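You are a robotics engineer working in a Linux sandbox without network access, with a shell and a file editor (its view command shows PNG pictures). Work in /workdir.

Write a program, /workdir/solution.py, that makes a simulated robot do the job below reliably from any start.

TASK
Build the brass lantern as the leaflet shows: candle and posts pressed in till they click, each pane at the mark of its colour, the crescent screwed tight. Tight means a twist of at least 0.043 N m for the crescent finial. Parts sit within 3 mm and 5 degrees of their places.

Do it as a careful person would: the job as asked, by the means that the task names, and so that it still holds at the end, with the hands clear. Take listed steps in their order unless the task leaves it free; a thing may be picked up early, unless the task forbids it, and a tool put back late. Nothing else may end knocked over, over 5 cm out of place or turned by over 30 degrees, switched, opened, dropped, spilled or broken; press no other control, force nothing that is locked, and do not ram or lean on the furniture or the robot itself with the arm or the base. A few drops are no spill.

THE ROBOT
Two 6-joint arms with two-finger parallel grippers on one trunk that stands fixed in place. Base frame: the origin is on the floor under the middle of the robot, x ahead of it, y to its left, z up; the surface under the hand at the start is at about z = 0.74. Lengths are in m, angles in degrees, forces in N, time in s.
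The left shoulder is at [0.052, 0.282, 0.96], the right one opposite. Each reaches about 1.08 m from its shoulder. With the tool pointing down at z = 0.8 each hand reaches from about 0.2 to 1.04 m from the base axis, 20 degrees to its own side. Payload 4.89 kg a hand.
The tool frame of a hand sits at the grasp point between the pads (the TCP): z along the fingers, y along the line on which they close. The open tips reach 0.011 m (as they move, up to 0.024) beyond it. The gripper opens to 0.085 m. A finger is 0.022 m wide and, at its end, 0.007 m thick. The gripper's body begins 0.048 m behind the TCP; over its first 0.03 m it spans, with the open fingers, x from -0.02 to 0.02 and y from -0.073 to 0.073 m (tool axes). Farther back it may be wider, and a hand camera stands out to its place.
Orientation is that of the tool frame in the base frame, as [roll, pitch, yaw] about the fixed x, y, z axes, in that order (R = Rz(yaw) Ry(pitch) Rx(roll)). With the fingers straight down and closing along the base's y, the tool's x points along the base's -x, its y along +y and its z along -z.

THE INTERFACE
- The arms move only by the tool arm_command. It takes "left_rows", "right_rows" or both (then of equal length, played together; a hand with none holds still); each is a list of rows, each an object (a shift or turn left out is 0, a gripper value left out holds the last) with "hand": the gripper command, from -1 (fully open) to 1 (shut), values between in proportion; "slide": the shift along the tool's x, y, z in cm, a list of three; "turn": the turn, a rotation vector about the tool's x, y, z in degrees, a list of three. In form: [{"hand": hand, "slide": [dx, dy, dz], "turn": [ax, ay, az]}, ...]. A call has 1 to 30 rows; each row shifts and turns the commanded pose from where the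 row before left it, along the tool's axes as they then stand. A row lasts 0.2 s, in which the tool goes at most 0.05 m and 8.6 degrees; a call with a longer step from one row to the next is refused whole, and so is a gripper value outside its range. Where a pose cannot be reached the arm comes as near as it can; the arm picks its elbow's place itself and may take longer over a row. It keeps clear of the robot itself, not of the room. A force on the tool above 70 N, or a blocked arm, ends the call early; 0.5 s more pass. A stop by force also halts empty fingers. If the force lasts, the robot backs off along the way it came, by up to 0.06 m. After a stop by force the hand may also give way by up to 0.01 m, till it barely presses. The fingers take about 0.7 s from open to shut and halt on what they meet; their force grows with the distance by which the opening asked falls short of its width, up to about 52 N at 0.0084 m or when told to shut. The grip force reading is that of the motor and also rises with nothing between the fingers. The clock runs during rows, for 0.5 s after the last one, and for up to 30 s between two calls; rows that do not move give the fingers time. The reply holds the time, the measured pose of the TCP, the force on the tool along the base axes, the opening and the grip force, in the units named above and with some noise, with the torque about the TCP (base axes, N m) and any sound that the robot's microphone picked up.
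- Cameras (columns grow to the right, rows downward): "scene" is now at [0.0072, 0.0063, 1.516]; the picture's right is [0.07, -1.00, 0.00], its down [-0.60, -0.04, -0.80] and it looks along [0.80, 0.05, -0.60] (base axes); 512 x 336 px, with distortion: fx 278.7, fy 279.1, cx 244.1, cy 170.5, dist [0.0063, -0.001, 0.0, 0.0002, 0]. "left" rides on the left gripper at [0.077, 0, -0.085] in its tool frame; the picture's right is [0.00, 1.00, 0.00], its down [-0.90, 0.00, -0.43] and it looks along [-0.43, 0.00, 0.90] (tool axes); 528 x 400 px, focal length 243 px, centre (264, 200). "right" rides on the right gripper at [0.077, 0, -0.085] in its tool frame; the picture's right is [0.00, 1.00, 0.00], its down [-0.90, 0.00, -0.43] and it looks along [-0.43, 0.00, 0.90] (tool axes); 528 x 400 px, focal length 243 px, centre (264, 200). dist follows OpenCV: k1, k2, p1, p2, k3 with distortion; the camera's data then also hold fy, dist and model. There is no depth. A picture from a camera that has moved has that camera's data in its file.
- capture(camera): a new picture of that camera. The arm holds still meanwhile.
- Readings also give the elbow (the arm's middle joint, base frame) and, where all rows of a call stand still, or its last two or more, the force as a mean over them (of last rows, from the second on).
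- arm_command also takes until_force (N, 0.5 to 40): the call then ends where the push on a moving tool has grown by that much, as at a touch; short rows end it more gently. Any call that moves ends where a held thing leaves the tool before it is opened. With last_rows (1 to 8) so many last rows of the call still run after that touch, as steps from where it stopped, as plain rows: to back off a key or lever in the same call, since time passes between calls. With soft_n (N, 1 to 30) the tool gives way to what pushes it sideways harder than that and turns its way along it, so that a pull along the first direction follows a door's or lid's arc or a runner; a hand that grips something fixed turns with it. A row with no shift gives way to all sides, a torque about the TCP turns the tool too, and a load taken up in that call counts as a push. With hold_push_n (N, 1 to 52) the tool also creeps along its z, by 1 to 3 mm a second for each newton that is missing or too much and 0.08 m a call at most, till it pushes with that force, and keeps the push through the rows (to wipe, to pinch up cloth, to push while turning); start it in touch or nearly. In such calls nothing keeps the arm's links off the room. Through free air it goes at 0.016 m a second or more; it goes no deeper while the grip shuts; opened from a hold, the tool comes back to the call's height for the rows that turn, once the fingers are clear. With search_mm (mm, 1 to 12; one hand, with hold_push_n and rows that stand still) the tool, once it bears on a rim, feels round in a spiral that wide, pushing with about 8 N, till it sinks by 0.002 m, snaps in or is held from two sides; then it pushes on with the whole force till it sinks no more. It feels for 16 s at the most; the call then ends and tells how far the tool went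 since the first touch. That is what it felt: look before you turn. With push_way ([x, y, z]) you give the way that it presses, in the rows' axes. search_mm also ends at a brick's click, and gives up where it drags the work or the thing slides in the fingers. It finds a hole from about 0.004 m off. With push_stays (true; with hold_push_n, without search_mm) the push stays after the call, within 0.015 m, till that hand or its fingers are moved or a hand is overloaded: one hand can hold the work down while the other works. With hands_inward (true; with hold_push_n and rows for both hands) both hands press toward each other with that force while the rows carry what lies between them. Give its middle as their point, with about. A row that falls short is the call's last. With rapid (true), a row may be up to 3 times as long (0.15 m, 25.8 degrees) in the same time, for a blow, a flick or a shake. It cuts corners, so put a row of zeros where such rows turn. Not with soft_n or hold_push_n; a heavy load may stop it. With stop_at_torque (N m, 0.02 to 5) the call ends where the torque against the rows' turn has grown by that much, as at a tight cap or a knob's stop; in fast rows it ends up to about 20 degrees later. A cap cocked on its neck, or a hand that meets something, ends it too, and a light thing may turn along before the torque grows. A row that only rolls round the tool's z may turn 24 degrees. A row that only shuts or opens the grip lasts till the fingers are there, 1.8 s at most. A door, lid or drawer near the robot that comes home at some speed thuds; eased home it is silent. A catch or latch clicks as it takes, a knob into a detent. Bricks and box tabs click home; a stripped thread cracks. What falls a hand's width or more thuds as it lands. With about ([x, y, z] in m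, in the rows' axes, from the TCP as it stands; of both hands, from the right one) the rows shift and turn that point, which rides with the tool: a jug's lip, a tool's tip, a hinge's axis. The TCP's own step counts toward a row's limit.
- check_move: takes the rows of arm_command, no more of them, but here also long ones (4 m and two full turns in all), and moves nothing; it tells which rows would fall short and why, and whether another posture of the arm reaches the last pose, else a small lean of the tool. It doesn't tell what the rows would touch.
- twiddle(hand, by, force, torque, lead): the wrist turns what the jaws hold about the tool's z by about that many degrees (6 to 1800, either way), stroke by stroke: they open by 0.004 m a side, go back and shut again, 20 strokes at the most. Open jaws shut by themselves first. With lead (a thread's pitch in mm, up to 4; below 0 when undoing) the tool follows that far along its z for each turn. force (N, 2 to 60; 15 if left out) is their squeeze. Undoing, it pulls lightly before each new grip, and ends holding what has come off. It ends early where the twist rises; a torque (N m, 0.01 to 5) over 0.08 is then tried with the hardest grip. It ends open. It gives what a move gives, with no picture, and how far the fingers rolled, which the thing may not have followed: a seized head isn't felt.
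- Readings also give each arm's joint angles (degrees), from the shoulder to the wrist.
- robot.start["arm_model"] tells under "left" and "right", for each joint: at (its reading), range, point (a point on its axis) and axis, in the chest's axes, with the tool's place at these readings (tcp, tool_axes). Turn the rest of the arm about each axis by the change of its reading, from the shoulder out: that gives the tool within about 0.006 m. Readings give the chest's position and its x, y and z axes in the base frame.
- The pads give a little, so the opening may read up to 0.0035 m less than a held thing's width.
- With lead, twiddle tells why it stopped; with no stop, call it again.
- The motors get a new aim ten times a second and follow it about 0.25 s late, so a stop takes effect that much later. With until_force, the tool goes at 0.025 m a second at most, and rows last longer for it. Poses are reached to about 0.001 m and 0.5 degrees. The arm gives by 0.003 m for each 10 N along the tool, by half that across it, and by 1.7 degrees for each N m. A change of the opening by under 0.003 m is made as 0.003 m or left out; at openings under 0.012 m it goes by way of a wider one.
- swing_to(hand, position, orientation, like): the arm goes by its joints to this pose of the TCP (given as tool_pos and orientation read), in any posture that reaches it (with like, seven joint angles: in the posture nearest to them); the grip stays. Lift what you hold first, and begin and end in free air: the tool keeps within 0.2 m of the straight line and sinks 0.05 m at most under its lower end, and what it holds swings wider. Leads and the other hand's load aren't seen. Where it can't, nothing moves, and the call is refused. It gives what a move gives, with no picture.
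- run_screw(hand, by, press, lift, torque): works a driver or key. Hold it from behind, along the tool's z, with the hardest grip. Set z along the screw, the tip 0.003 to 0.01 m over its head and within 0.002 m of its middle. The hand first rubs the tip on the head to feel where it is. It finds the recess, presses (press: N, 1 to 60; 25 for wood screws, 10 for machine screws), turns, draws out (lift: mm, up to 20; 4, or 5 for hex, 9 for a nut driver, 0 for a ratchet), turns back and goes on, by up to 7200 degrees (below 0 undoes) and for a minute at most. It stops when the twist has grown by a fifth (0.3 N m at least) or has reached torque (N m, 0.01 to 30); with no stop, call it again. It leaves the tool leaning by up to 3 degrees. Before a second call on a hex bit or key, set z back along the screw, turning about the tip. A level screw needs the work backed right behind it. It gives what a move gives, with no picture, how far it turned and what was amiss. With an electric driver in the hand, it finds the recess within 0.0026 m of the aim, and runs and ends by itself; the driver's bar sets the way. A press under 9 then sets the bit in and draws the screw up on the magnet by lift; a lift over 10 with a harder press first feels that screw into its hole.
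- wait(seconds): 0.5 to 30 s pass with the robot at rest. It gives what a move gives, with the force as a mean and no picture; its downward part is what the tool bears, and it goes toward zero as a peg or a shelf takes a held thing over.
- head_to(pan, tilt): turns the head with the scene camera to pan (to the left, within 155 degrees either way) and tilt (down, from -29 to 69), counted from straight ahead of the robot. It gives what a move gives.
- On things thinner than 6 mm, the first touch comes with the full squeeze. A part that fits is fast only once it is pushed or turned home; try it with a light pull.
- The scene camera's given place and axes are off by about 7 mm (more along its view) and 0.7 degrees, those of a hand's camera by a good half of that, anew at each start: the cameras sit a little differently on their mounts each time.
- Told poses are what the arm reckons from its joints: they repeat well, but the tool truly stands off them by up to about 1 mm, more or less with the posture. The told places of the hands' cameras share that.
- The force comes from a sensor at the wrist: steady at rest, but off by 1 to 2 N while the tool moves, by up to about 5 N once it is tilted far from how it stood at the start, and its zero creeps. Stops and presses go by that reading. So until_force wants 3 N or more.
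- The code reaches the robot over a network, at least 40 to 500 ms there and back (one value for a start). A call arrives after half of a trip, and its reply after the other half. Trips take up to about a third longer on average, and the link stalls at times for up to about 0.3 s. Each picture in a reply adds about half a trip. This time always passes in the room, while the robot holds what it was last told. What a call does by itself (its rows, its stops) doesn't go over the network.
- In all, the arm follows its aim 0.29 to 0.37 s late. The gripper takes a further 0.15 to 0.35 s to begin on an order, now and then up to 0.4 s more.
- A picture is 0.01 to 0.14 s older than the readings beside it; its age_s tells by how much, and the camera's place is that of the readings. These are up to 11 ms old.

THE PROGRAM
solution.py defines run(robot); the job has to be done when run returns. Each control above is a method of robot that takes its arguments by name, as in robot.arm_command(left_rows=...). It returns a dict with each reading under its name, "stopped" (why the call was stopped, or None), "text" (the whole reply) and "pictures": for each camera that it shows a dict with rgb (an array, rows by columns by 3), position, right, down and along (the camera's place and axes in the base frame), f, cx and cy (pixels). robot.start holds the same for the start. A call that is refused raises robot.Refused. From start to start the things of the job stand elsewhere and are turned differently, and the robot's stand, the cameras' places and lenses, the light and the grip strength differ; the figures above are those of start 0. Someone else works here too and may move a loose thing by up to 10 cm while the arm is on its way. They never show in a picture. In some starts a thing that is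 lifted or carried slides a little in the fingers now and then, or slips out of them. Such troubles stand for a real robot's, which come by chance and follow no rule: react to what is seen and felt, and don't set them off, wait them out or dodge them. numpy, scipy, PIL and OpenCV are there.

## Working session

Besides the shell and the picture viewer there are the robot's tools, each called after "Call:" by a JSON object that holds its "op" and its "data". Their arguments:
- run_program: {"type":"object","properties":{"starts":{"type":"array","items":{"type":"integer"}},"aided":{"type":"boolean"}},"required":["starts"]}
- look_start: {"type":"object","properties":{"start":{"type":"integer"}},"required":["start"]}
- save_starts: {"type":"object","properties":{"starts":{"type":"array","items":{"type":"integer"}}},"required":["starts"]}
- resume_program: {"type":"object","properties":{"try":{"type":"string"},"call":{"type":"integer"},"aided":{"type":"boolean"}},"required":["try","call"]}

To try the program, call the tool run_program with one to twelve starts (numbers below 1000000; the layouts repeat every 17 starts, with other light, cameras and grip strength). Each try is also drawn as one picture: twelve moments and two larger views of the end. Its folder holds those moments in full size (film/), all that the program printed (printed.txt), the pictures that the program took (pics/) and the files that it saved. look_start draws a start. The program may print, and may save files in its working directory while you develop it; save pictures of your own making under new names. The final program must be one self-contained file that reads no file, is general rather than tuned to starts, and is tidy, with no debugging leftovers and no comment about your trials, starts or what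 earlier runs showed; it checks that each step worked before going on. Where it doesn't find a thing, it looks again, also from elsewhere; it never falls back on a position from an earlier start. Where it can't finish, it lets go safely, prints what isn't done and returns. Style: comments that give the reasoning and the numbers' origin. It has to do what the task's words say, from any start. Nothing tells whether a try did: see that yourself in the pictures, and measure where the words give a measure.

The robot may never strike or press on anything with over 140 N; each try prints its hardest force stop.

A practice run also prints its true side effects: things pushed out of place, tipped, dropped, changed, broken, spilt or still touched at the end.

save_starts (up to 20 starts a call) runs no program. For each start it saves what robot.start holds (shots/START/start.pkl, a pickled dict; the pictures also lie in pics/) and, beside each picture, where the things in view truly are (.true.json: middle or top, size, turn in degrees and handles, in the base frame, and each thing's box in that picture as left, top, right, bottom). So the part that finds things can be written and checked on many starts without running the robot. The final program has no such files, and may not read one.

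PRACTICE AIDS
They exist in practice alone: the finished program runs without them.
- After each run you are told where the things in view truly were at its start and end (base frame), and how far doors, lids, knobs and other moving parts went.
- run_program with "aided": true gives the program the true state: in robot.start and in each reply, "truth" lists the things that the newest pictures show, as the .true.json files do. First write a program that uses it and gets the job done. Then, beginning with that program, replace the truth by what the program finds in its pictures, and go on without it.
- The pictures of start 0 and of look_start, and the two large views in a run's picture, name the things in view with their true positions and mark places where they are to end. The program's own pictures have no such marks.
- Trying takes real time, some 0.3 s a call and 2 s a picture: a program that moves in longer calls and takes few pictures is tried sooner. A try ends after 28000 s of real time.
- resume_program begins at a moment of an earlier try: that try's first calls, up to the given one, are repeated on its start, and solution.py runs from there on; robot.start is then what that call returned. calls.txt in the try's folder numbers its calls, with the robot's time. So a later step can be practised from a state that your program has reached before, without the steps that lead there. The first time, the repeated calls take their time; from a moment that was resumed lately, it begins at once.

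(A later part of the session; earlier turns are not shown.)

Call:
{"op": "run_program", "data": {"starts": [53,65,51,54,61,62,63,67,70,56,57,58], "aided": true}}

```text
start 53: the program ran to its end; ended at 1507 s after 751 calls; force stops 0; side effects: none; picture: runs/024_start53/film.png
truly, at the start (base frame, m): lantern base middle [0.843, -0.029, 0.754], turned -114.0 degrees; red pane middle [0.888, -0.204, 0.798], turned -82.0 degrees; green pane middle [0.969, -0.324, 0.798], turned -82.0 degrees; blue pane middle [0.897, -0.269, 0.798], turned -82.0 degrees; red pane middle [0.96, -0.26, 0.798], turned -82.0 degrees; green pane middle [0.906, -0.333, 0.798], turned -82.0 degrees; blue pane middle [0.952, -0.196, 0.798], turned -82.0 degrees; lantern crown middle [1.016, 0.137, 0.747], turned -87.0 degrees; lantern dome middle [1.003, -0.039, 0.781], turned -98.0 degrees; battery candle middle [0.855, 0.162, 0.758], turned -85.0 degrees; lantern post middle [0.845, 0.368, 0.806], turned -80.0 degrees; lantern post middle [0.854, 0.314, 0.806], turned -80.0 degrees; lantern post middle [0.864, 0.259, 0.806], turned -80.0 degrees; lantern post middle [0.9, 0.378, 0.806], turned -80.0 degrees; lantern post middle [0.91, 0.324, 0.806], turned -80.0 degrees; lantern post middle [0.919, 0.269, 0.806], turned -80.0 degrees
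truly, at the end (base frame, m): lantern base middle [0.701, 0.077, 0.754], turned -114.0 degrees; red pane middle [0.706, 0.027, 0.802], turned -174.0 degrees; green pane middle [0.655, 0.097, 0.802], turned 66.0 degrees; blue pane middle [0.661, 0.047, 0.802], turned -54.0 degrees; lantern crown middle [0.701, 0.077, 0.855], turned -115.0 degrees; lantern dome middle [0.701, 0.077, 0.896], turned -117.0 degrees; lantern post middle [0.678, 0.024, 0.811], turned -113.0 degrees; lantern post middle [0.644, 0.071, 0.811], turned -114.0 degrees; lantern post middle [0.735, 0.03, 0.811], turned -82.0 degrees; lantern post middle [0.667, 0.124, 0.811], turned -116.0 degrees; lantern post middle [0.725, 0.13, 0.811], turned -83.0 degrees; crescent finial middle [0.701, 0.077, 0.952], turned -57.0 degrees; drilled block middle [0.882, 0.319, 0.752], turned -80.0 degrees
[418] Trying again: the pane had to be moved to where it can be gripped well.
[492] Trying again: the pane had to be moved to where it can be gripped well.
[550] Trying again: the pane had to be moved to where it can be gripped well.
[749] Done: crescent.

start 65: the program ran to its end; ended at 1623 s after 729 calls; force stops 0; side effects: none; picture: runs/024_start65/film.png
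truly, at the start (base frame, m): lantern base middle [0.863, -0.06, 0.754], turned -94.0 degrees; red pane middle [0.719, -0.314, 0.798], turned -73.0 degrees; green pane middle [0.819, -0.419, 0.798], turned -73.0 degrees; blue pane middle [0.739, -0.376, 0.798], turned -73.0 degrees; red pane middle [0.8, -0.357, 0.798], turned -73.0 degrees; green pane middle [0.758, -0.438, 0.798], turned -73.0 degrees; blue pane middle [0.78, -0.295, 0.798], turned -73.0 degrees; lantern crown middle [0.998, 0.132, 0.747], turned -98.0 degrees; lantern dome middle [1.01, -0.309, 0.781], turned 148.0 degrees; battery candle middle [0.736, 0.021, 0.758], turned -174.0 degrees; lantern post middle [0.828, 0.277, 0.806], turned -118.0 degrees; lantern post middle [0.802, 0.229, 0.806], turned -118.0 degrees; lantern post middle [0.776, 0.18, 0.806], turned -118.0 degrees; lantern post middle [0.878, 0.251, 0.806], turned -118.0 degrees; lantern post middle [0.852, 0.202, 0.806], turned -118.0 degrees; lantern post middle [0.826, 0.154, 0.806], turned -118.0 degrees
truly, at the end (base frame, m): lantern base middle [0.702, -0.113, 0.754], turned -95.0 degrees; red pane middle [0.681, -0.067, 0.802], turned -155.0 degrees; green pane middle [0.652, -0.109, 0.802], turned -95.0 degrees; blue pane middle [0.673, -0.153, 0.802], turned -35.0 degrees; lantern crown middle [0.702, -0.113, 0.855], turned -96.0 degrees; lantern dome middle [0.702, -0.113, 0.896], turned 142.0 degrees; lantern post middle [0.654, -0.079, 0.811], turned 173.0 degrees; lantern post middle [0.649, -0.137, 0.811], turned 176.0 degrees; lantern post middle [0.697, -0.17, 0.811], turned 162.0 degrees; lantern post middle [0.707, -0.055, 0.811], turned -172.0 degrees; crescent finial middle [0.702, -0.113, 0.952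], turned -68.0 degrees; grooved block middle [0.769, -0.367, 0.753], turned -73.0 degrees; drilled block middle [0.827, 0.216, 0.752], turned -118.0 degrees
[490] Trying again: the pane didn't go in.
[727] Done: crescent.

start 51: the program ran to its end; ended at 1298 s after 674 calls; force stops 0; side effects: none; picture: runs/024_start51/film.png
truly, at the start (base frame, m): lantern base middle [0.859, -0.035, 0.754], turned -99.0 degrees; red pane middle [0.835, -0.198, 0.798], turned -95.0 degrees; green pane middle [0.888, -0.333, 0.798], turned -95.0 degrees; blue pane middle [0.83, -0.263, 0.798], turned -95.0 degrees; red pane middle [0.893, -0.268, 0.798], turned -95.0 degrees; green pane middle [0.824, -0.328, 0.798], turned -95.0 degrees; blue pane middle [0.899, -0.204, 0.798], turned -95.0 degrees; lantern crown middle [0.995, 0.154, 0.747], turned 96.0 degrees; lantern dome middle [1.006, -0.22, 0.781], turned 52.0 degrees; battery candle middle [0.801, 0.097, 0.758], turned -140.0 degrees; lantern post middle [0.798, 0.333, 0.806], turned -93.0 degrees; lantern post middle [0.795, 0.278, 0.806], turned -93.0 degrees; lantern post middle [0.793, 0.223, 0.806], turned -93.0 degrees; lantern post middle [0.854, 0.331, 0.806], turned -93.0 degrees; lantern post middle [0.851, 0.276, 0.806], turned -93.0 degrees; lantern post middle [0.849, 0.221, 0.806], turned -93.0 degrees
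truly, at the end (base frame, m): lantern base middle [0.681, -0.028, 0.754], turned -101.0 degrees; red pane middle [0.666, 0.02, 0.802], turned -161.0 degrees; red pane middle [0.697, -0.076, 0.802], turned 19.0 degrees; green pane middle [0.632, -0.019, 0.802], turned -101.0 degrees; blue pane middle [0.649, -0.066, 0.802], turned -41.0 degrees; lantern crown middle [0.681, -0.028, 0.855], turned 138.0 degrees; lantern dome middle [0.681, -0.028, 0.896], turned 76.0 degrees; lantern post middle [0.725, -0.066, 0.811], turned -130.0 degrees; lantern post middle [0.626, -0.047, 0.811], turned -131.0 degrees; lantern post middle [0.67, -0.085, 0.811], turned -132.0 degrees; lantern post middle [0.693, 0.029, 0.811], turned -132.0 degrees; lantern post middle [0.638, 0.01, 0.811], turned -101.0 degrees; crescent finial middle [0.681, -0.028, 0.952], turned -75.0 degrees; drilled block middle [0.823, 0.277, 0.752], turned -93.0 degrees; grooved block middle [0.861, -0.266, 0.753], turned -95.0 degrees
[672] Done: crescent.

start 54: the program ran to its end; ended at 153 s after 49 calls; force stops 0; side effects: none; picture: runs/024_start54/film.png
truly, at the start (base frame, m): lantern base middle [0.91, -0.183, 0.754], turned 81.0 degrees; red pane middle [0.89, -0.376, 0.798], turned -111.0 degrees; green pane middle [0.904, -0.52, 0.798], turned -111.0 degrees; blue pane middle [0.867, -0.436, 0.798], turned -111.0 degrees; red pane middle [0.927, -0.459, 0.798], turned -111.0 degrees; green pane middle [0.844, -0.497, 0.798], turned -111.0 degrees; blue pane middle [0.95, -0.398, 0.798], turned -111.0 degrees; lantern crown middle [0.989, 0.031, 0.747], turned -94.0 degrees; lantern dome middle [1.056, -0.123, 0.781], turned 84.0 degrees; battery candle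 middle [0.697, -0.098, 0.758], turned -121.0 degrees; lantern post middle [0.785, 0.188, 0.806], turned -93.0 degrees; lantern post middle [0.783, 0.133, 0.806], turned -93.0 degrees; lantern post middle [0.78, 0.078, 0.806], turned -93.0 degrees; lantern post middle [0.841, 0.186, 0.806], turned -93.0 degrees; lantern post middle [0.839, 0.131, 0.806], turned -93.0 degrees; lantern post middle [0.836, 0.076, 0.806], turned -93.0 degrees
truly, at the end (base frame, m): lantern base middle [0.91, -0.183, 0.754], turned 81.0 degrees; red pane middle [0.89, -0.376, 0.798], turned -111.0 degrees; green pane middle [0.904, -0.52, 0.798], turned -111.0 degrees; blue pane middle [0.867, -0.436, 0.798], turned -111.0 degrees; red pane middle [0.927, -0.459, 0.798], turned -111.0 degrees; green pane middle [0.844, -0.497, 0.798], turned -111.0 degrees; blue pane middle [0.95, -0.398, 0.798], turned -111.0 degrees; lantern crown middle [0.989, 0.031, 0.747], turned -94.0 degrees; lantern dome middle [1.056, -0.123, 0.781], turned 84.0 degrees; battery candle middle [0.697, -0.098, 0.758], turned -121.0 degrees; lantern post middle [0.785, 0.188, 0.806], turned -93.0 degrees; lantern post middle [0.783, 0.133, 0.806], turned -93.0 degrees; lantern post middle [0.78, 0.078, 0.806], turned -93.0 degrees; lantern post middle [0.841, 0.186, 0.806], turned -93.0 degrees; lantern post middle [0.839, 0.131, 0.806], turned -93.0 degrees; lantern post middle [0.836, 0.076, 0.806], turned -93.0 degrees
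[48] Giving up: not found: pane rack. Not done: base, candle, posts, panes, crown, dome, crescent.

start 61: the program ran to its end; ended at 1288 s after 680 calls; force stops 0; side effects: none; picture: runs/024_start61/film.png
truly, at the start (base frame, m): lantern base middle [0.844, -0.032, 0.754], turned 177.0 degrees; red pane middle [0.862, -0.18, 0.798], turned -89.0 degrees; green pane middle [0.929, -0.309, 0.798], turned -89.0 degrees; blue pane middle [0.863, -0.245, 0.798], turned -89.0 degrees; red pane middle [0.927, -0.244, 0.798], turned -89.0 degrees; green pane middle [0.865, -0.31, 0.798], turned -89.0 degrees; blue pane middle [0.926, -0.179, 0.798], turned -89.0 degrees; lantern crown middle [1.009, 0.162, 0.747], turned -78.0 degrees; lantern dome middle [1.027, -0.048, 0.781], turned -63.0 degrees; battery candle middle [0.873, 0.121, 0.758], turned 109.0 degrees; lantern post middle [0.814, 0.361, 0.806], turned -90.0 degrees; lantern post middle [0.815, 0.306, 0.806], turned -90.0 degrees; lantern post middle [0.815, 0.251, 0.806], turned -90.0 degrees; lantern post middle [0.87, 0.362, 0.806], turned -90.0 degrees; lantern post middle [0.871, 0.307, 0.806], turned -90.0 degrees; lantern post middle [0.871, 0.252, 0.806], turned -90.0 degrees
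truly, at the end (base frame, m): lantern base middle [0.701, -0.112, 0.754], turned 177.0 degrees; red pane middle [0.657, -0.135, 0.802], turned -63.0 degrees; green pane middle [0.698, -0.164, 0.802], turned -2.0 degrees; blue pane middle [0.66, -0.085, 0.802], turned -123.0 degrees; red pane middle [0.745, -0.09, 0.802], turned -63.0 degrees; green pane middle [0.705, -0.062, 0.802], turned 178.0 degrees; lantern crown middle [0.701, -0.112, 0.855], turned -64.0 degrees; lantern dome middle [0.701, -0.112, 0.896], turned -66.0 degrees; battery candle middle [0.701, -0.112, 0.784], turned 88.0 degrees; lantern post middle [0.67, -0.161, 0.811], turned 177.0 degrees; lantern post middle [0.728, -0.163, 0.811], turned -153.0 degrees; lantern post middle [0.643, -0.109, 0.811], turned -122.0 degrees; lantern post middle [0.759, -0.115, 0.811], turned -122.0 degrees; lantern post middle [0.675, -0.061, 0.811], turned -123.0 degrees; lantern post middle [0.733, -0.063, 0.811], turned -123.0 degrees; crescent finial middle [0.701, -0.112, 0.952], turned -35.0 degrees
[435] Trying again: the pane didn't go in.
[678] Done: crescent.

start 62: the program ran to its end; ended at 1384 s after 666 calls; force stops 0; side effects: none; picture: runs/024_start62/film.png
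truly, at the start (base frame, m): lantern base middle [0.769, 0.04, 0.754], turned -56.0 degrees; red pane middle [0.825, -0.126, 0.798], turned -87.0 degrees; green pane middle [0.896, -0.252, 0.798], turned -87.0 degrees; blue pane middle [0.829, -0.191, 0.798], turned -87.0 degrees; red pane middle [0.893, -0.187, 0.798], turned -87.0 degrees; green pane middle [0.832, -0.256, 0.798], turned -87.0 degrees; blue pane middle [0.889, -0.123, 0.798], turned -87.0 degrees; lantern crown middle [0.997, 0.251, 0.747], turned -89.0 degrees; lantern dome middle [1.012, -0.125, 0.781], turned 151.0 degrees; battery candle middle [0.865, 0.242, 0.758], turned 94.0 degrees; lantern post middle [0.837, 0.451, 0.806], turned -99.0 degrees; lantern post middle [0.828, 0.396, 0.806], turned -99.0 degrees; lantern post middle [0.819, 0.342, 0.806], turned -99.0 degrees; lantern post middle [0.892, 0.442, 0.806], turned -99.0 degrees; lantern post middle [0.883, 0.387, 0.806], turned -99.0 degrees; lantern post middle [0.875, 0.333, 0.806], turned -99.0 degrees
truly, at the end (base frame, m): lantern base middle [0.725, 0.077, 0.754], turned -60.0 degrees; red pane middle [0.682, 0.102, 0.802], turned -120.0 degrees; green pane middle [0.682, 0.053, 0.802], turned -60.0 degrees; blue pane middle [0.725, 0.027, 0.802], turned 0.0 degrees; lantern crown middle [0.725, 0.077, 0.855], turned -121.0 degrees; lantern dome middle [0.725, 0.077, 0.896], turned 177.0 degrees; lantern post middle [0.667, 0.077, 0.811], turned -179.0 degrees; lantern post middle [0.754, 0.027, 0.811], turned -119.0 degrees; lantern post middle [0.696, 0.027, 0.811], turned -120.0 degrees; lantern post middle [0.696, 0.127, 0.811], turned -124.0 degrees; crescent finial middle [0.725, 0.077, 0.952], turned -64.0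 degrees; drilled block middle [0.856, 0.392, 0.752], turned -99.0 degrees; grooved block middle [0.861, -0.189, 0.753], turned -87.0 degrees
[664] Done: crescent.

start 63: the program ran to its end; ended at 1158 s after 561 calls; force stops 0; side effects: none; picture: runs/024_start63/film.png
truly, at the start (base frame, m): lantern base middle [0.885, -0.02, 0.754], turned -90.0 degrees; red pane middle [0.846, -0.174, 0.798], turned -109.0 degrees; green pane middle [0.865, -0.318, 0.798], turned -109.0 degrees; blue pane middle [0.825, -0.236, 0.798], turned -109.0 degrees; red pane middle [0.886, -0.256, 0.798], turned -109.0 degrees; green pane middle [0.804, -0.297, 0.798], turned -109.0 degrees; blue pane middle [0.907, -0.195, 0.798], turned -109.0 degrees; lantern crown middle [1.013, 0.113, 0.747], turned -93.0 degrees; lantern dome middle [1.027, -0.194, 0.781], turned 3.0 degrees; battery candle middle [0.756, 0.118, 0.758], turned -16.0 degrees; lantern post middle [0.907, 0.364, 0.806], turned -100.0 degrees; lantern post middle [0.898, 0.31, 0.806], turned -100.0 degrees; lantern post middle [0.888, 0.256, 0.806], turned -100.0 degrees; lantern post middle [0.962, 0.354, 0.806], turned -100.0 degrees; lantern post middle [0.953, 0.3, 0.806], turned -100.0 degrees; lantern post middle [0.943, 0.246, 0.806], turned -100.0 degrees
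truly, at the end (base frame, m): lantern base middle [0.702, -0.028, 0.754], turned -90.0 degrees; red pane middle [0.676, 0.015, 0.802], turned -150.0 degrees; green pane middle [0.752, -0.028, 0.802], turned -89.0 degrees; blue pane middle [0.727, 0.015, 0.802], turned -29.0 degrees; red pane middle [0.727, -0.073, 0.802], turned -150.0 degrees; green pane middle [0.653, -0.029, 0.802], turned -90.0 degrees; blue pane middle [0.724, -0.447, 0.742], turned 151.0 degrees; lantern crown middle [1.013, 0.113, 0.747], turned -93.0 degrees; lantern dome middle [1.027, -0.194, 0.781], turned 3.0 degrees; battery candle middle [0.702, -0.028, 0.784], turned 88.0 degrees; lantern post middle [0.651, 0.0, 0.811], turned -121.0 degrees; lantern post middle [0.702, -0.086, 0.811], turned -89.0 degrees; lantern post middle [0.652, -0.058, 0.811], turned -90.0 degrees; lantern post middle [0.752, 0.001, 0.811], turned -119.0 degrees; lantern post middle [0.701, 0.03, 0.811], turned -120.0 degrees; lantern post middle [0.752, -0.057, 0.811], turned -119.0 degrees
[520] Trying again: the pane slipped out of the right hand.
[542] Trying again: there is no clear way for the right arm.
[544] Trying again: there is no clear way for the right arm.
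[546] Trying again: there is no clear way for the right arm.
[555] Trying again: the pane is to be gripped anew.
[559] Trying again: no hand can grip the pane.
[559] Trying again: no hand can grip the pane.
[559] Giving up: no hand can grip the pane. Not done: panes, crown, dome, crescent.

start 67: the program ran to its end; ended at 730 s after 397 calls; force stops 0; side effects: none; picture: runs/024_start67/film.png
truly, at the start (base frame, m): lantern base middle [0.767, 0.018, 0.754], turned 7.0 degrees; red pane middle [0.884, -0.129, 0.798], turned -89.0 degrees; green pane middle [0.95, -0.258, 0.798], turned -89.0 degrees; blue pane middle [0.885, -0.194, 0.798], turned -89.0 degrees; red pane middle [0.949, -0.193, 0.798], turned -89.0 degrees; green pane middle [0.886, -0.259, 0.798], turned -89.0 degrees; blue pane middle [0.948, -0.128, 0.798], turned -89.0 degrees; lantern crown middle [1.007, 0.234, 0.747], turned -89.0 degrees; lantern dome middle [0.973, -0.01, 0.781], turned 157.0 degrees; battery candle middle [0.846, 0.148, 0.758], turned 111.0 degrees; lantern post middle [0.749, 0.437, 0.806], turned -83.0 degrees; lantern post middle [0.756, 0.382, 0.806], turned -83.0 degrees; lantern post middle [0.763, 0.328, 0.806], turned -83.0 degrees; lantern post middle [0.805, 0.444, 0.806], turned -83.0 degrees; lantern post middle [0.812, 0.389, 0.806], turned -83.0 degrees; lantern post middle [0.819, 0.335, 0.806], turned -83.0 degrees
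truly, at the end (base frame, m): lantern base middle [0.703, 0.014, 0.754], turned 8.0 degrees; red pane middle [0.661, -0.017, 0.802], turned -52.0 degrees; green pane middle [0.95, -0.258, 0.798], turned -89.0 degrees; blue pane middle [0.657, 0.033, 0.802], turned -112.0 degrees; red pane middle [0.949, -0.193, 0.798], turned -89.0 degrees; green pane middle [0.805, -0.353, 0.76], turned 43.0 degrees; blue pane middle [0.948, -0.128, 0.798], turned -89.0 degrees; lantern crown middle [1.007, 0.234, 0.747], turned -89.0 degrees; lantern dome middle [0.973, -0.01, 0.781], turned 157.0 degrees; battery candle middle [0.703, 0.014, 0.784], turned 102.0 degrees; lantern post middle [0.681, -0.04, 0.811], turned -82.0 degrees; lantern post middle [0.738, -0.032, 0.811], turned -84.0 degrees; lantern post middle [0.645, 0.006, 0.811], turned -115.0 degrees; lantern post middle [0.76, 0.022, 0.811], turned -143.0 degrees; lantern post middle [0.667, 0.06, 0.811], turned -144.0 degrees; lantern post middle [0.725, 0.068, 0.811], turned -112.0 degrees
[381] Trying again: the pane slipped out of the right hand.
[395] Trying again: no hand can grip the pane.
[395] Trying again: no hand can grip the pane.
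[395] Trying again: no hand can grip the pane.
[395] Trying again: no hand can grip the pane.
[395] Trying again: no hand can grip the pane.
[395] Trying again: no hand can grip the pane.
[395] Giving up: no hand can grip the pane. Not done: panes, crown, dome, crescent.

start 70: the program ran to its end; ended at 1868 s after 820 calls; force stops 0; side effects: none; picture: runs/024_start70/film.png
truly, at the start (base frame, m): lantern base middle [0.843, -0.029, 0.754], turned -114.0 degrees; red pane middle [0.888, -0.204, 0.798], turned -82.0 degrees; green pane middle [0.969, -0.324, 0.798], turned -82.0 degrees; blue pane middle [0.897, -0.269, 0.798], turned -82.0 degrees; red pane middle [0.96, -0.26, 0.798], turned -82.0 degrees; green pane middle [0.906, -0.333, 0.798], turned -82.0 degrees; blue pane middle [0.952, -0.196, 0.798], turned -82.0 degrees; lantern crown middle [1.016, 0.137, 0.747], turned -87.0 degrees; lantern dome middle [1.003, -0.039, 0.781], turned -98.0 degrees; battery candle middle [0.855, 0.162, 0.758], turned -85.0 degrees; lantern post middle [0.845, 0.368, 0.806], turned -80.0 degrees; lantern post middle [0.854, 0.314, 0.806], turned -80.0 degrees; lantern post middle [0.864, 0.259, 0.806], turned -80.0 degrees; lantern post middle [0.9, 0.378, 0.806], turned -80.0 degrees; lantern post middle [0.91, 0.324, 0.806], turned -80.0 degrees; lantern post middle [0.919, 0.269, 0.806], turned -80.0 degrees
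truly, at the end (base frame, m): lantern base middle [0.724, 0.078, 0.754], turned -118.0 degrees; red pane middle [0.727, 0.028, 0.802], turned -177.0 degrees; green pane middle [0.679, 0.101, 0.802], turned 63.0 degrees; blue pane middle [0.681, 0.051, 0.802], turned 123.0 degrees; lantern crown middle [0.724, 0.078, 0.855], turned -119.0 degrees; lantern dome middle [0.724, 0.078, 0.896], turned -121.0 degrees; battery candle middle [0.724, 0.078, 0.784], turned 127.0 degrees; lantern post middle [0.697, 0.026, 0.811], turned -117.0 degrees; lantern post middle [0.666, 0.075, 0.811], turned -119.0 degrees; lantern post middle [0.755, 0.029, 0.811], turned -91.0 degrees; lantern post middle [0.693, 0.127, 0.811], turned -119.0 degrees; lantern post middle [0.751, 0.129, 0.811], turned -89.0 degrees; crescent finial middle [0.724, 0.078, 0.952], turned -62.0 degrees; drilled block middle [0.882, 0.319, 0.752], turned -80.0 degrees
[423] Trying again: the pane had to be moved to where it can be gripped well.
[499] Trying again: the pane had to be moved to where it can be gripped well.
[617] Trying again: the pane had to be moved to where it can be gripped well.
[818] Done: crescent.

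start 56: the program ran to its end; ended at 1331 s after 657 calls; force stops 0; side effects: none; picture: runs/024_start56/film.png
truly, at the start (base frame, m): lantern base middle [0.885, -0.07, 0.754], turned -90.0 degrees; red pane middle [0.777, -0.312, 0.798], turned -93.0 degrees; green pane middle [0.834, -0.445, 0.798], turned -93.0 degrees; blue pane middle [0.774, -0.376, 0.798], turned -93.0 degrees; red pane middle [0.838, -0.38, 0.798], turned -93.0 degrees; green pane middle [0.771, -0.441, 0.798], turned -93.0 degrees; blue pane middle [0.841, -0.315, 0.798], turned -93.0 degrees; lantern crown middle [1.017, 0.232, 0.747], turned -12.0 degrees; lantern dome middle [0.946, -0.403, 0.781], turned 149.0 degrees; battery candle middle [0.873, 0.065, 0.758], turned 50.0 degrees; lantern post middle [0.82, 0.323, 0.806], turned -107.0 degrees; lantern post middle [0.804, 0.27, 0.806], turned -107.0 degrees; lantern post middle [0.788, 0.217, 0.806], turned -107.0 degrees; lantern post middle [0.874, 0.306, 0.806], turned -107.0 degrees; lantern post middle [0.858, 0.253, 0.806], turned -107.0 degrees; lantern post middle [0.841, 0.201, 0.806], turned -107.0 degrees
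truly, at the end (base frame, m): lantern base middle [0.723, -0.028, 0.754], turned -91.0 degrees; red pane middle [0.698, 0.015, 0.802], turned -151.0 degrees; red pane middle [0.747, -0.073, 0.802], turned 29.0 degrees; green pane middle [0.673, -0.029, 0.802], turned -91.0 degrees; blue pane middle [0.698, -0.072, 0.802], turned -30.0 degrees; lantern crown middle [0.723, -0.029, 0.855], turned 28.0 degrees; lantern dome middle [0.723, -0.029, 0.896], turned 146.0 degrees; battery candle middle [0.723, -0.028, 0.784], turned 119.0 degrees; lantern post middle [0.773, -0.058, 0.811], turned -153.0 degrees; lantern post middle [0.672, -0.057, 0.811], turned -121.0 degrees; lantern post middle [0.722, -0.086, 0.811], turned -121.0 degrees; lantern post middle [0.724, 0.03, 0.811], turned -121.0 degrees; lantern post middle [0.673, 0.001, 0.811], turned -121.0 degrees; crescent finial middle [0.723, -0.029, 0.952], turned -64.0 degrees; grooved block middle [0.806, -0.378, 0.753], turned -93.0 degrees; drilled block middle [0.831, 0.262, 0.752], turned -107.0 degrees
[655] Done: crescent.

start 57: the program ran to its end; ended at 2099 s after 1097 calls; force stops 0; side effects: none; picture: runs/024_start57/film.png
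truly, at the start (base frame, m): lantern base middle [0.847, -0.048, 0.754], turned -178.0 degrees; red pane middle [0.778, -0.257, 0.798], turned -114.0 degrees; green pane middle [0.783, -0.402, 0.798], turned -114.0 degrees; blue pane middle [0.751, -0.317, 0.798], turned -114.0 degrees; red pane middle [0.81, -0.343, 0.798], turned -114.0 degrees; green pane middle [0.725, -0.376, 0.798], turned -114.0 degrees; blue pane middle [0.837, -0.284, 0.798], turned -114.0 degrees; lantern crown middle [0.981, 0.14, 0.747], turned -79.0 degrees; lantern dome middle [0.985, -0.341, 0.781], turned -98.0 degrees; battery candle middle [0.753, 0.128, 0.758], turned -2.0 degrees; lantern post middle [0.724, 0.329, 0.806], turned -73.0 degrees; lantern post middle [0.74, 0.276, 0.806], turned -73.0 degrees; lantern post middle [0.756, 0.223, 0.806], turned -73.0 degrees; lantern post middle [0.777, 0.345, 0.806], turned -73.0 degrees; lantern post middle [0.793, 0.292, 0.806], turned -73.0 degrees; lantern post middle [0.81, 0.24, 0.806], turned -73.0 degrees
truly, at the end (base frame, m): lantern base middle [0.651, -0.007, 0.754], turned 179.0 degrees; green pane middle [0.65, -0.058, 0.802], turned -1.0 degrees; blue pane middle [0.608, 0.019, 0.802], turned -121.0 degrees; red pane middle [0.61, -0.03, 0.802], turned 119.0 degrees; lantern crown middle [0.651, -0.006, 0.855], turned -122.0 degrees; lantern dome middle [0.651, -0.006, 0.896], turned -64.0 degrees; battery candle middle [0.651, -0.007, 0.784], turned 117.0 degrees; lantern post middle [0.621, -0.056, 0.811], turned -62.0 degrees; lantern post middle [0.679, -0.057, 0.811], turned -62.0 degrees; lantern post middle [0.593, -0.005, 0.811], turned -60.0 degrees; lantern post middle [0.623, 0.044, 0.811], turned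 -91.0 degrees; crescent finial middle [0.651, -0.006, 0.952], turned -63.0 degrees; drilled block middle [0.767, 0.285, 0.752], turned -73.0 degrees; grooved block middle [0.78, -0.33, 0.753], turned -114.0 degrees
[492] Trying again: the pane slipped out of the right hand.
[509] Trying again: the pane slipped out of the right hand.
[548] Trying again: the pane slipped out of the left hand.
[574] Trying again: the pane slipped out of the right hand.
[736] Trying again: the dome didn't go in.
[907] Trying again: the dome didn't go in.
[1095] Done: crescent.

start 58: the program ran to its end; ended at 1387 s after 709 calls; force stops 0; side effects: none; picture: runs/024_start58/film.png
truly, at the start (base frame, m): lantern base middle [0.913, -0.179, 0.754], turned -145.0 degrees; red pane middle [0.847, -0.369, 0.798], turned -90.0 degrees; green pane middle [0.912, -0.498, 0.798], turned -90.0 degrees; blue pane middle [0.848, -0.434, 0.798], turned -90.0 degrees; red pane middle [0.912, -0.433, 0.798], turned -90.0 degrees; green pane middle [0.848, -0.499, 0.798], turned -90.0 degrees; blue pane middle [0.911, -0.368, 0.798], turned -90.0 degrees; lantern crown middle [1.005, 0.018, 0.747], turned -90.0 degrees; lantern dome middle [0.734, -0.165, 0.781], turned -165.0 degrees; battery candle middle [0.897, 0.077, 0.758], turned -75.0 degrees; lantern post middle [0.73, 0.108, 0.806], turned -94.0 degrees; lantern post middle [0.727, 0.053, 0.806], turned -94.0 degrees; lantern post middle [0.724, -0.002, 0.806], turned -94.0 degrees; lantern post middle [0.786, 0.104, 0.806], turned -94.0 degrees; lantern post middle [0.783, 0.049, 0.806], turned -94.0 degrees; lantern post middle [0.779, -0.006, 0.806], turned -94.0 degrees
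truly, at the end (base frame, m): lantern base middle [0.681, -0.134, 0.754], turned -146.0 degrees; blue pane middle [0.631, -0.138, 0.802], turned -86.0 degrees; red pane middle [0.66, -0.179, 0.802], turned -26.0 degrees; green pane middle [0.653, -0.092, 0.802], turned -146.0 degrees; lantern crown middle [0.681, -0.134, 0.855], turned -87.0 degrees; lantern dome middle [0.681, -0.134, 0.896], turned -149.0 degrees; lantern post middle [0.633, -0.166, 0.811], turned -115.0 degrees; lantern post middle [0.685, -0.192, 0.811], turned -116.0 degrees; lantern post middle [0.677, -0.076, 0.811], turned -115.0 degrees; lantern post middle [0.729, -0.101, 0.811], turned -116.0 degrees; lantern post middle [0.629, -0.108, 0.811], turned -115.0 degrees; crescent finial middle [0.681, -0.134, 0.952], turned -90.0 degrees; grooved block middle [0.88, -0.433, 0.753], turned -90.0 degrees; drilled block middle [0.755, 0.051, 0.752], turned -94.0 degrees
[708] Done: crescent.
```

```bash
cd /workdir; cat runs/024_start54/log.txt; echo ======; sed -n '/^\[50[0-9]/,$p' runs/024_start63/log.txt | cut -c1-330; echo ======; sed -n '/^\[37[0-9]/,$p' runs/024_start67/log.txt | cut -c1-330; cat /tmp/plan_a.txt | cut -c1-260
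```

```text
[26 41s] search base [ 910.7 -182.6  754. ] [(1374, 0.76), (1377, 0.77)]
[26 41s] search post rack [809.4 131.6 751.8] [(2160, 0.72), (2167, 0.71)]
[26 41s] search pane rack NOT FOUND [(1474, 0.16), (1578, 0.06), (1126, 0.19), (1106, 0.11), (1407, 0.1), (1263, 0.17)]
[26 41s] search crown [989.   31.6 747. ] [(865, 0.94), (865, 0.94), (899, 0.59)]
[26 41s] search dome [1057.2 -122.5  781.5] [(332, 0.57), (322, 0.79), (314, 0.79), (110, 0.22), (137, 0.21), (309, 0.79)]
[26 41s] search candle [695.9 -97.6 758. ] [(297, 0.89), (297, 0.89), (297, 0.89), (292, 0.79), (191, 0.05), (217, 0.05), (287, 0.25), (258, 0.03), (177, 0.01), (82, 0.09)]
[26 41s] search finial [ 705.4 -185.2  749. ] [(281, 0.74), (282, 0.74), (261, 0.24), (289, 0.31), (256, 0.21), (288, 0.31)]
[28 63s] search pane rack NOT FOUND [(1815, 0.14), (1381, 0.16), (1861, 0.06), (1366, 0.09), (1722, 0.12), (1545, 0.16)]
[46 114s] search pane rack NOT FOUND [(1751, 0.14), (1313, 0.18), (1811, 0.05), (1407, 0.1), (1674, 0.12), (1375, 0.13)]
[48 134s] search pane rack NOT FOUND [(2012, 0.15), (2063, 0.05), (1566, 0.18), (1658, 0.12), (1689, 0.07), (2054, 0.05)]
[48 134s] Giving up: not found: pane rack. Not done: base, candle, posts, panes, crown, dome, crescent.
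======
[506 1013s]  press (np.True_, False) start [ 0.1 -0.2] (0.4 -0.4 0.0|-0 -0 4) (0.4 -0.4 0.0|-0 0 2)
[511 1020s]  check pane 4.5 [[('pane', 44, 0.6), ('base', 908, 0.6)]] truth (array([3.5, 1.9, 0.2]), 2)
[518 1034s] pick pane right tilt 0 w 4.4 [] F [ 0.8 -0.6 -1.1]
[520 1047s] STOP stopped in row 4 (right hand): the held thing left the tool; the commanded pose is now the measured one
[520 1047s] Trying again: the pane slipped out of the right hand.
[530 1063s] search pane NOT FOUND [(338, 0.23), (356, 0.17), (325, 0.25), (360, 0.18), (353, 0.21), (356, 0.17), (174, 0.0), (139, 0.0), (112, 0.04), (230, 0.05), (153, 0.07), (153, 0.05), (87, 0.13)]
[530 1063s] choose pane  [ 657.7 -104.7  757.6] axis [-0.46, -0.81, -0.37] [(345, 0.28), (366, 0.25), (252, 0.72), (209, 0.66), (205, 0.64), (205, 0.64), (188, 0.37), (185, 0.35)] truth (array([-0.7, -0.3,  3.4]), 68)
[532 1067s] choose pane  [ 657.2 -104.6  759.5] axis [-0.46, -0.81, -0.38] [(392, 0.79), (393, 0.79)] truth (array([-0.2, -0.4,  1.5]), 68)
[540 1082s] pick pane right tilt 9 w 40.7 [] F [ 1.2 -0.5 -0.9]
[542 1091s] Trying again: there is no clear way for the right arm.
[544 1100s] Trying again: there is no clear way for the right arm.
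[546 1108s] Trying again: there is no clear way for the right arm.
[555 1135s] Trying again: the pane is to be gripped anew.
[559 1148s] search pane [ 722.8 -446.6  742.2] [(93, 0.69), (93, 0.74), (87, 0.73), (93, 0.74), (74, 0.23), (87, 0.73), (70, 0.0), (64, 0.02), (7, 0.13), (76, 0.01), (61, 0.07), (13, 0.05), (0, 0.0)]
[559 1148s] choose pane  [ 722.4 -446.2  742.3] axis [-0.5, -0.86, -0.0] [(93, 0.73), (92, 0.7), (17, 0.16), (17, 0.07), (18, 0.2), (18, 0.2), (20, 0.06), (21, 0.12), (18, 0.1), (20, 0.13)] truth (array([ 1.6, -0.8, -0.3]), 90)
[559 1148s] choose pane  [ 722.  -445.9  742.9] axis [-0.5, -0.87, 0.02] [(92, 0.72), (93, 0.72)] truth (array([ 2. , -1.1, -0.9]), 90)
[559 1148s] Trying again: no hand can grip the pane.
[559 1148s] Trying again: no hand can grip the pane.
[559 1148s] Giving up: no hand can grip the pane. Not done: panes, crown, dome, crescent.
======
[373 680s]  check pane 0.6 [[('pane', 38, 0.57), ('base', 809, 0.68)]] truth (array([ 0.7, -0.3,  0.4]), 0)
[380 692s] pick pane right tilt 0 w 4.3 [] F [-0.3  0.8 -0.7]
[381 699s] STOP stopped in row 9 (right hand): the held thing left the tool; the commanded pose is now the measured one
[381 699s] Trying again: the pane slipped out of the right hand.
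[389 712s] search pane NOT FOUND [(285, 0.32), (283, 0.32), (287, 0.22), (280, 0.15), (277, 0.13), (282, 0.14), (143, 0.06), (121, 0.04), (115, 0.08), (37, 0.0)]
[389 712s] choose pane  [ 806.3 -352.7  760.7] axis [0.01, -1.0, -0.01] [(249, 0.4), (248, 0.4), (177, 0.69), (174, 0.69), (181, 0.58), (180, 0.58), (157, 0.33), (177, 0.33), (178, 0.48), (181, 0.47)] truth (array([-1.3, -0.3, -0.7]), 90)
[395 723s] choose pane  [ 804.9 -352.5  761.1] axis [0.0, -1.0, -0.0] [(425, 0.7), (427, 0.7)] truth (array([ 0.1, -0.5, -1.1]), 90)
[395 723s] Trying again: no hand can grip the pane.
[395 723s] Trying again: no hand can grip the pane.
[395 723s] Trying again: no hand can grip the pane.
[395 723s] Trying again: no hand can grip the pane.
[395 723s] Trying again: no hand can grip the pane.
[395 723s] Trying again: no hand can grip the pane.
[395 723s] Giving up: no hand can grip the pane. Not done: panes, crown, dome, crescent.
== layout 104 [('base', [0.79, 0.02]), ('post rack', [0.86, 0.39]), ('pane rack', [0.85, -0.2]), ('crown', [1.01, 0.31]), ('dome', [1.01, -0.09]), ('candle', [0.82, 0.26]), ('finial', [0.84, -0.35])]
  hand over candle
  hand over finial
clock 1036 calls 415 pics 0 unseated: [] base [0.702 0.014]
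cpu 90
== layout 105 [('base', [0.81, -0.01]), ('post rack', [0.77, 0.29]), ('pane rack', [0.84, -0.25]), ('crown', [0.99, 0.1]), ('dome', [0.97, -0.1]), ('candle', [0.85, 0.13]), ('finial', [1.03, -0.22])]
  hand over candle
  hand over finial
clock 1020 calls 414 pics 0 unseated: [] base [ 0.702 -0.007]
cpu 256
== layout 106 [('base', [0.89, -0.02]), ('post rack', [0.79, 0.3]), ('pane rack', [0.75, -0.27]), ('crown', [1.02, 0.23]), ('dome', [0.98, -0.32]), ('candle', [0.79, 0.17]), ('finial', [1.01, -0.11])]
  hand over candle
Trying again: the finial can't be put in as it is held.
  hand over finial
clock 1042 calls 426 pics 0 unseated: [] base [ 0.702 -0.007]
cpu 122
== layout 107 [('base', [0.8, 0.01]), ('post rack', [0.78, 0.31]), ('pane rack', [0.85, -0.23]), ('crown', [0.92, 0.16]), ('dome', [1.04, -0.08]), ('candle', [0.74, 0.16]), ('finial', [0.67, 0.08])]
  hand over candle
  hand over finial
clock 1020 calls 410 pics 0 unseated: [] base [ 0.702 -0.07 ]
cpu 118
== layout 108 [('base', [0.88, 0.0]), ('post rack', [0.81, 0.3]), ('pane rack', [0.81, -0.31]), ('crown', [1.0, 0.24]), ('dome', [1.02, -0.22]), ('candle', [0.85, 0.13]), ('finial', [0.67, -0.26])]
  hand over candle
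  hand over finial
clock 1024 calls 412 pics 0 unseated: [] base [ 0.702 -0.007]
cpu 106
== layout 109 [('base', [0.88, -0.04]), ('post rack', [0.74, 0.32]), ('pane rack', [0.77, -0.25]), ('crown', [0.98, 0.24]), ('dome', [1.0, -0.3]), ('candle', [0.78, 0.18]), ('finial', [1.06, -0.06])]
  hand over candle
Trying again: no hand can grip the finial.
Trying again: no hand can grip the finial.
Trying again: no hand can grip the finial.
Trying again: no hand can grip the finial.
Trying again: no hand can grip the finial.
Trying again: no hand can grip the finial.
Trying again: no hand can grip the finial.
Giving up: no hand can grip the finial. Not done: crescent.
clock 779 calls 317 pics 0 unseated: ['finial'] base [ 0.702 -0.007]
cpu 78
== layout 110 [('base', [0.81, -0.05]), ('post rack', [0.93, 0.36]), ('pane rack', [0.84, -0.28]), ('crown', [1.02, 0.09]), ('dome', [0.98, -0.09]), ('candle', [0.73, 0.02]), ('finial', [0.88, 0.15])]
  hand over candle
  hand over finial
clock 1054 calls 423 pics 0 unseated: [] base [ 0.702 -0.007]
cpu 107
== layout 111 [('base', [0.88, -0.17]), ('post rack', [0.78, 0.02]), ('pane rack', [0.85, -0.4]), ('crown', [0.97, -0.03]), ('dome', [0.68, -0.13]), ('candle', [0.92, 0.11]), ('finial', [1.07, -0.43])]
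  hand over candle
Trying again: the finial can't be put in as it is held.
  hand over finial
clock 1080 calls 438 pics 0 unseated: [] base [ 0.639 -0.133]
cpu 136
== layout 112 [('base', [0.88, -0.11]), ('post rack', [0.82, 0.12]), ('pane rack', [0.85, -0.42]), ('crown', [0.99, 0.06]), ('dome', [1.02, -0.13]), ('candle', [0.68, -0.07]), ('finial', [0.71, -0.19])]
  hand over candle
  hand over finial
clock 1051 calls 428 pics 0 unseated: [] base [ 0.702 -0.049]
cpu 148
== layout 113 [('base', [0.78, -0.08]), ('post rack', [0.81, 0.34]), ('pane rack', [0.83, -0.33]), ('crown', [0.97, 0.2]), ('dome', [0.97, -0.11]), ('candle', [0.86, 0.13]), ('finial', [1.03, -0.25])]
  hand over candle
  hand over finial
clock 1035 calls 415 pics 0 unseated: [] base [ 0.702 -0.007]
cpu 135
== layout 114 [('base', [0.85, -0.06]), ('post rack', [0.92, 0.33]), ('pane rack', [0.93, -0.27]), ('crown', [1.0, 0.14]), ('dome', [1.02, -0.07]), ('candle', [0.82, 0.17]), ('finial', [0.67, -0.17])]
  hand over candle
  hand over finial
clock 1028 calls 415 pics 0 unseated: [] base [ 0.702 -0.007]
cpu 157
== layout 115 [('base', [0.78, -0.06]), ('post rack', [0.84, 0.28]), ('pane rack', [0.89, -0.27]), ('crown', [1.02, 0.15]), ('dome', [1.02, -0.07]), ('candle', [0.88, 0.07]), ('finial', [0.66, 0.05])]
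  hand over candle
  hand over finial
clock 1011 calls 410 pics 0 unseated: [] base [ 0.681 -0.133]
cpu 169
== layout 116 [('base', [0.91, -0.14]), ('post rack', [0.78, 0.1]), ('pane rack', [0.82, -0.43]), ('crown', [1.01, 0.03]), ('dome', [1.06, -0.12]), ('candle', [0.75, -0.06]), ('finial', [0.7, -0.14])]
  hand over candle
  hand over finial
clock 1040 calls 414 pics 0 unseated: [] base [0.618 0.077]
cpu 222
== layout 117 [('base', [0.84, -0.05]), ('post rack', [0.85, 0.35]), ('pane rack', [0.93, -0.28]), ('crown', [1.0, 0.14]), ('dome', [0.98, -0.07]), ('candle', [0.83, 0.17]), ('finial', [0.66, -0.04])]
  hand over candle
  hand over finial
clock 1040 calls 416 pics 0 unseated: [] base [0.702 0.098]
cpu 120
== layout 118 [('base', [0.86, -0.04]), ('post rack', [0.78, 0.28]), ('pane rack', [0.79, -0.3]), ('crown', [0.93, 0.12]), ('dome', [0.98, -0.29]), ('candle', [0.74, 0.07]), ('finial', [0.71, -0.05])]
  hand over candle
  hand over finial
clock 1047 calls 424 pics 0 unseated: [] base [ 0.702 -0.07 ]
cpu 86
== layout 119 [('base', [0.91, -0.08]), ('post rack', [0.77, 0.29]), ('pane rack', [0.77, -0.3]), ('crown', [0.99, 0.14]), ('dome', [0.97, -0.39]), ('candle', [0.72, 0.1]), ('finial', [0.63, -0.03])]
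  hand over candle
  hand over finial
clock 1050 calls 429 pics 0 unseated: [] base [ 0.786 -0.007]
cpu 91
== layout 120 [('base', [0.92, -0.07]), ('post rack', [0.81, 0.3]), ('pane rack', [0.79, -0.4]), ('crown', [1.01, 0.24]), ('dome', [0.93, -0.4]), ('candle', [0.83, 0.09]), ('finial', [0.85, -0.29])]
  hand over candle
  hand over finial
clock 1025 calls 412 pics 0 unseated: [] base [ 0.702 -0.028]
cpu 92
== layout 121 [('base', [0.74, -0.07]), ('post rack', [0.77, 0.34]), ('pane rack', [0.79, -0.28]), ('crown', [0.92, 0.21]), ('dome', [0.9, -0.07]), ('candle', [0.81, 0.16]), ('finial', [0.97, -0.24])]
  hand over candle
  hand over finial
clock 1017 calls 413 pics 0 unseated: [] base [0.702 0.035]
cpu 94
== layout 122 [('base', [0.84, 0.01]), ('post rack', [0.77, 0.31]), ('pane rack', [0.83, -0.31]), ('crown', [1.0, 0.2]), ('dome', [0.99, -0.21]), ('candle', [0.62, 0.1]), ('finial', [0.87, -0.14])]
  hand over candle
  hand over finial
clock 1026 calls 415 pics 0 unseated: [] base [0.765 0.014]
cpu 93
== layout 123 [('base', [0.89, -0.01]), ('post rack', [0.84, 0.27]), ('pane rack', [0.84, -0.23]), ('crown', [0.99, 0.2]), ('dome', [1.02, -0.22]), ('candle', [0.81, 0.12]), ('finial', [0.67, -0.27])]
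  hand over candle
  hand over finial
clock 1024 calls 416 pics 0 unseated: [] base [0.702 0.014]
cpu 99
== layout 124 [('base', [0.78, -0.02]), ('post rack', [0.8, 0.27]), ('pane rack', [0.72, -0.26]), ('crown', [0.96, 0.11]), ('dome', [0.91, -0.23]), ('candle', [0.74, 0.14]), ('finial', [0.95, -0.12])]
  hand over candle
  hand over finial
clock 1010 calls 412 pics 0 unseated: [] base [ 0.702 -0.007]
cpu 81
== layout 125 [('base', [0.88, -0.2]), ('post rack', [0.71, 0.02]), ('pane rack', [0.87, -0.43]), ('crown', [1.0, 0.02]), ('dome', [0.72, -0.21]), ('candle', [0.87, 0.12]), ('finial', [1.07, -0.43])]
  hand over candle
  hand over finial
clock 1058 calls 431 pics 0 unseated: [] base [ 0.618 -0.133]
cpu 98
== layout 126 [('base', [0.71, -0.06]), ('post rack', [0.76, 0.26]), ('pane rack', [0.76, -0.38]), ('crown', [0.93, 0.17]), ('dome', [0.93, -0.11]), ('candle', [0.77, 0.14]), ('finial', [0.92, -0.25])]
  hand over candle
  hand over finial
clock 1019 calls 414 pics 0 unseated: [] base [ 0.702 -0.028]
cpu 86
== layout 127 [('base', [0.82, -0.02]), ('post rack', [0.74, 0.37]), ('pane rack', [0.76, -0.26]), ('crown', [0.98, 0.28]), ('dome', [0.98, -0.27]), ('candle', [0.79, 0.16]), ('finial', [1.03, -0.07])]
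  hand over candle
Trying again: no hand can grip the finial.
Trying again: no hand can grip the finial.
Trying again: no hand can grip the finial.
Trying again: no hand can grip the finial.
Trying again: no hand can grip the finial.
Trying again: no hand can grip the finial.
Trying again: no hand can grip the finial.
Giving up: no hand can grip the finial. Not done: crescent.
clock 797 calls 317 pics 0 unseated: ['finial'] base [0.702 0.014]
cpu 74
== layout 128 [('base', [0.71, 0.01]), ('post rack', [0.91, 0.38]), ('pane rack', [0.84, -0.24]), ('crown', [0.99, 0.23]), ('dome', [1.02, -0.1]), ('candle', [0.83, 0.17]), ('finial', [0.85, -0.34])]
  hand over candle
  hand over finial
clock 997 calls 401 pics 0 unseated: [] base [0.713 0.011]
cpu 72
```

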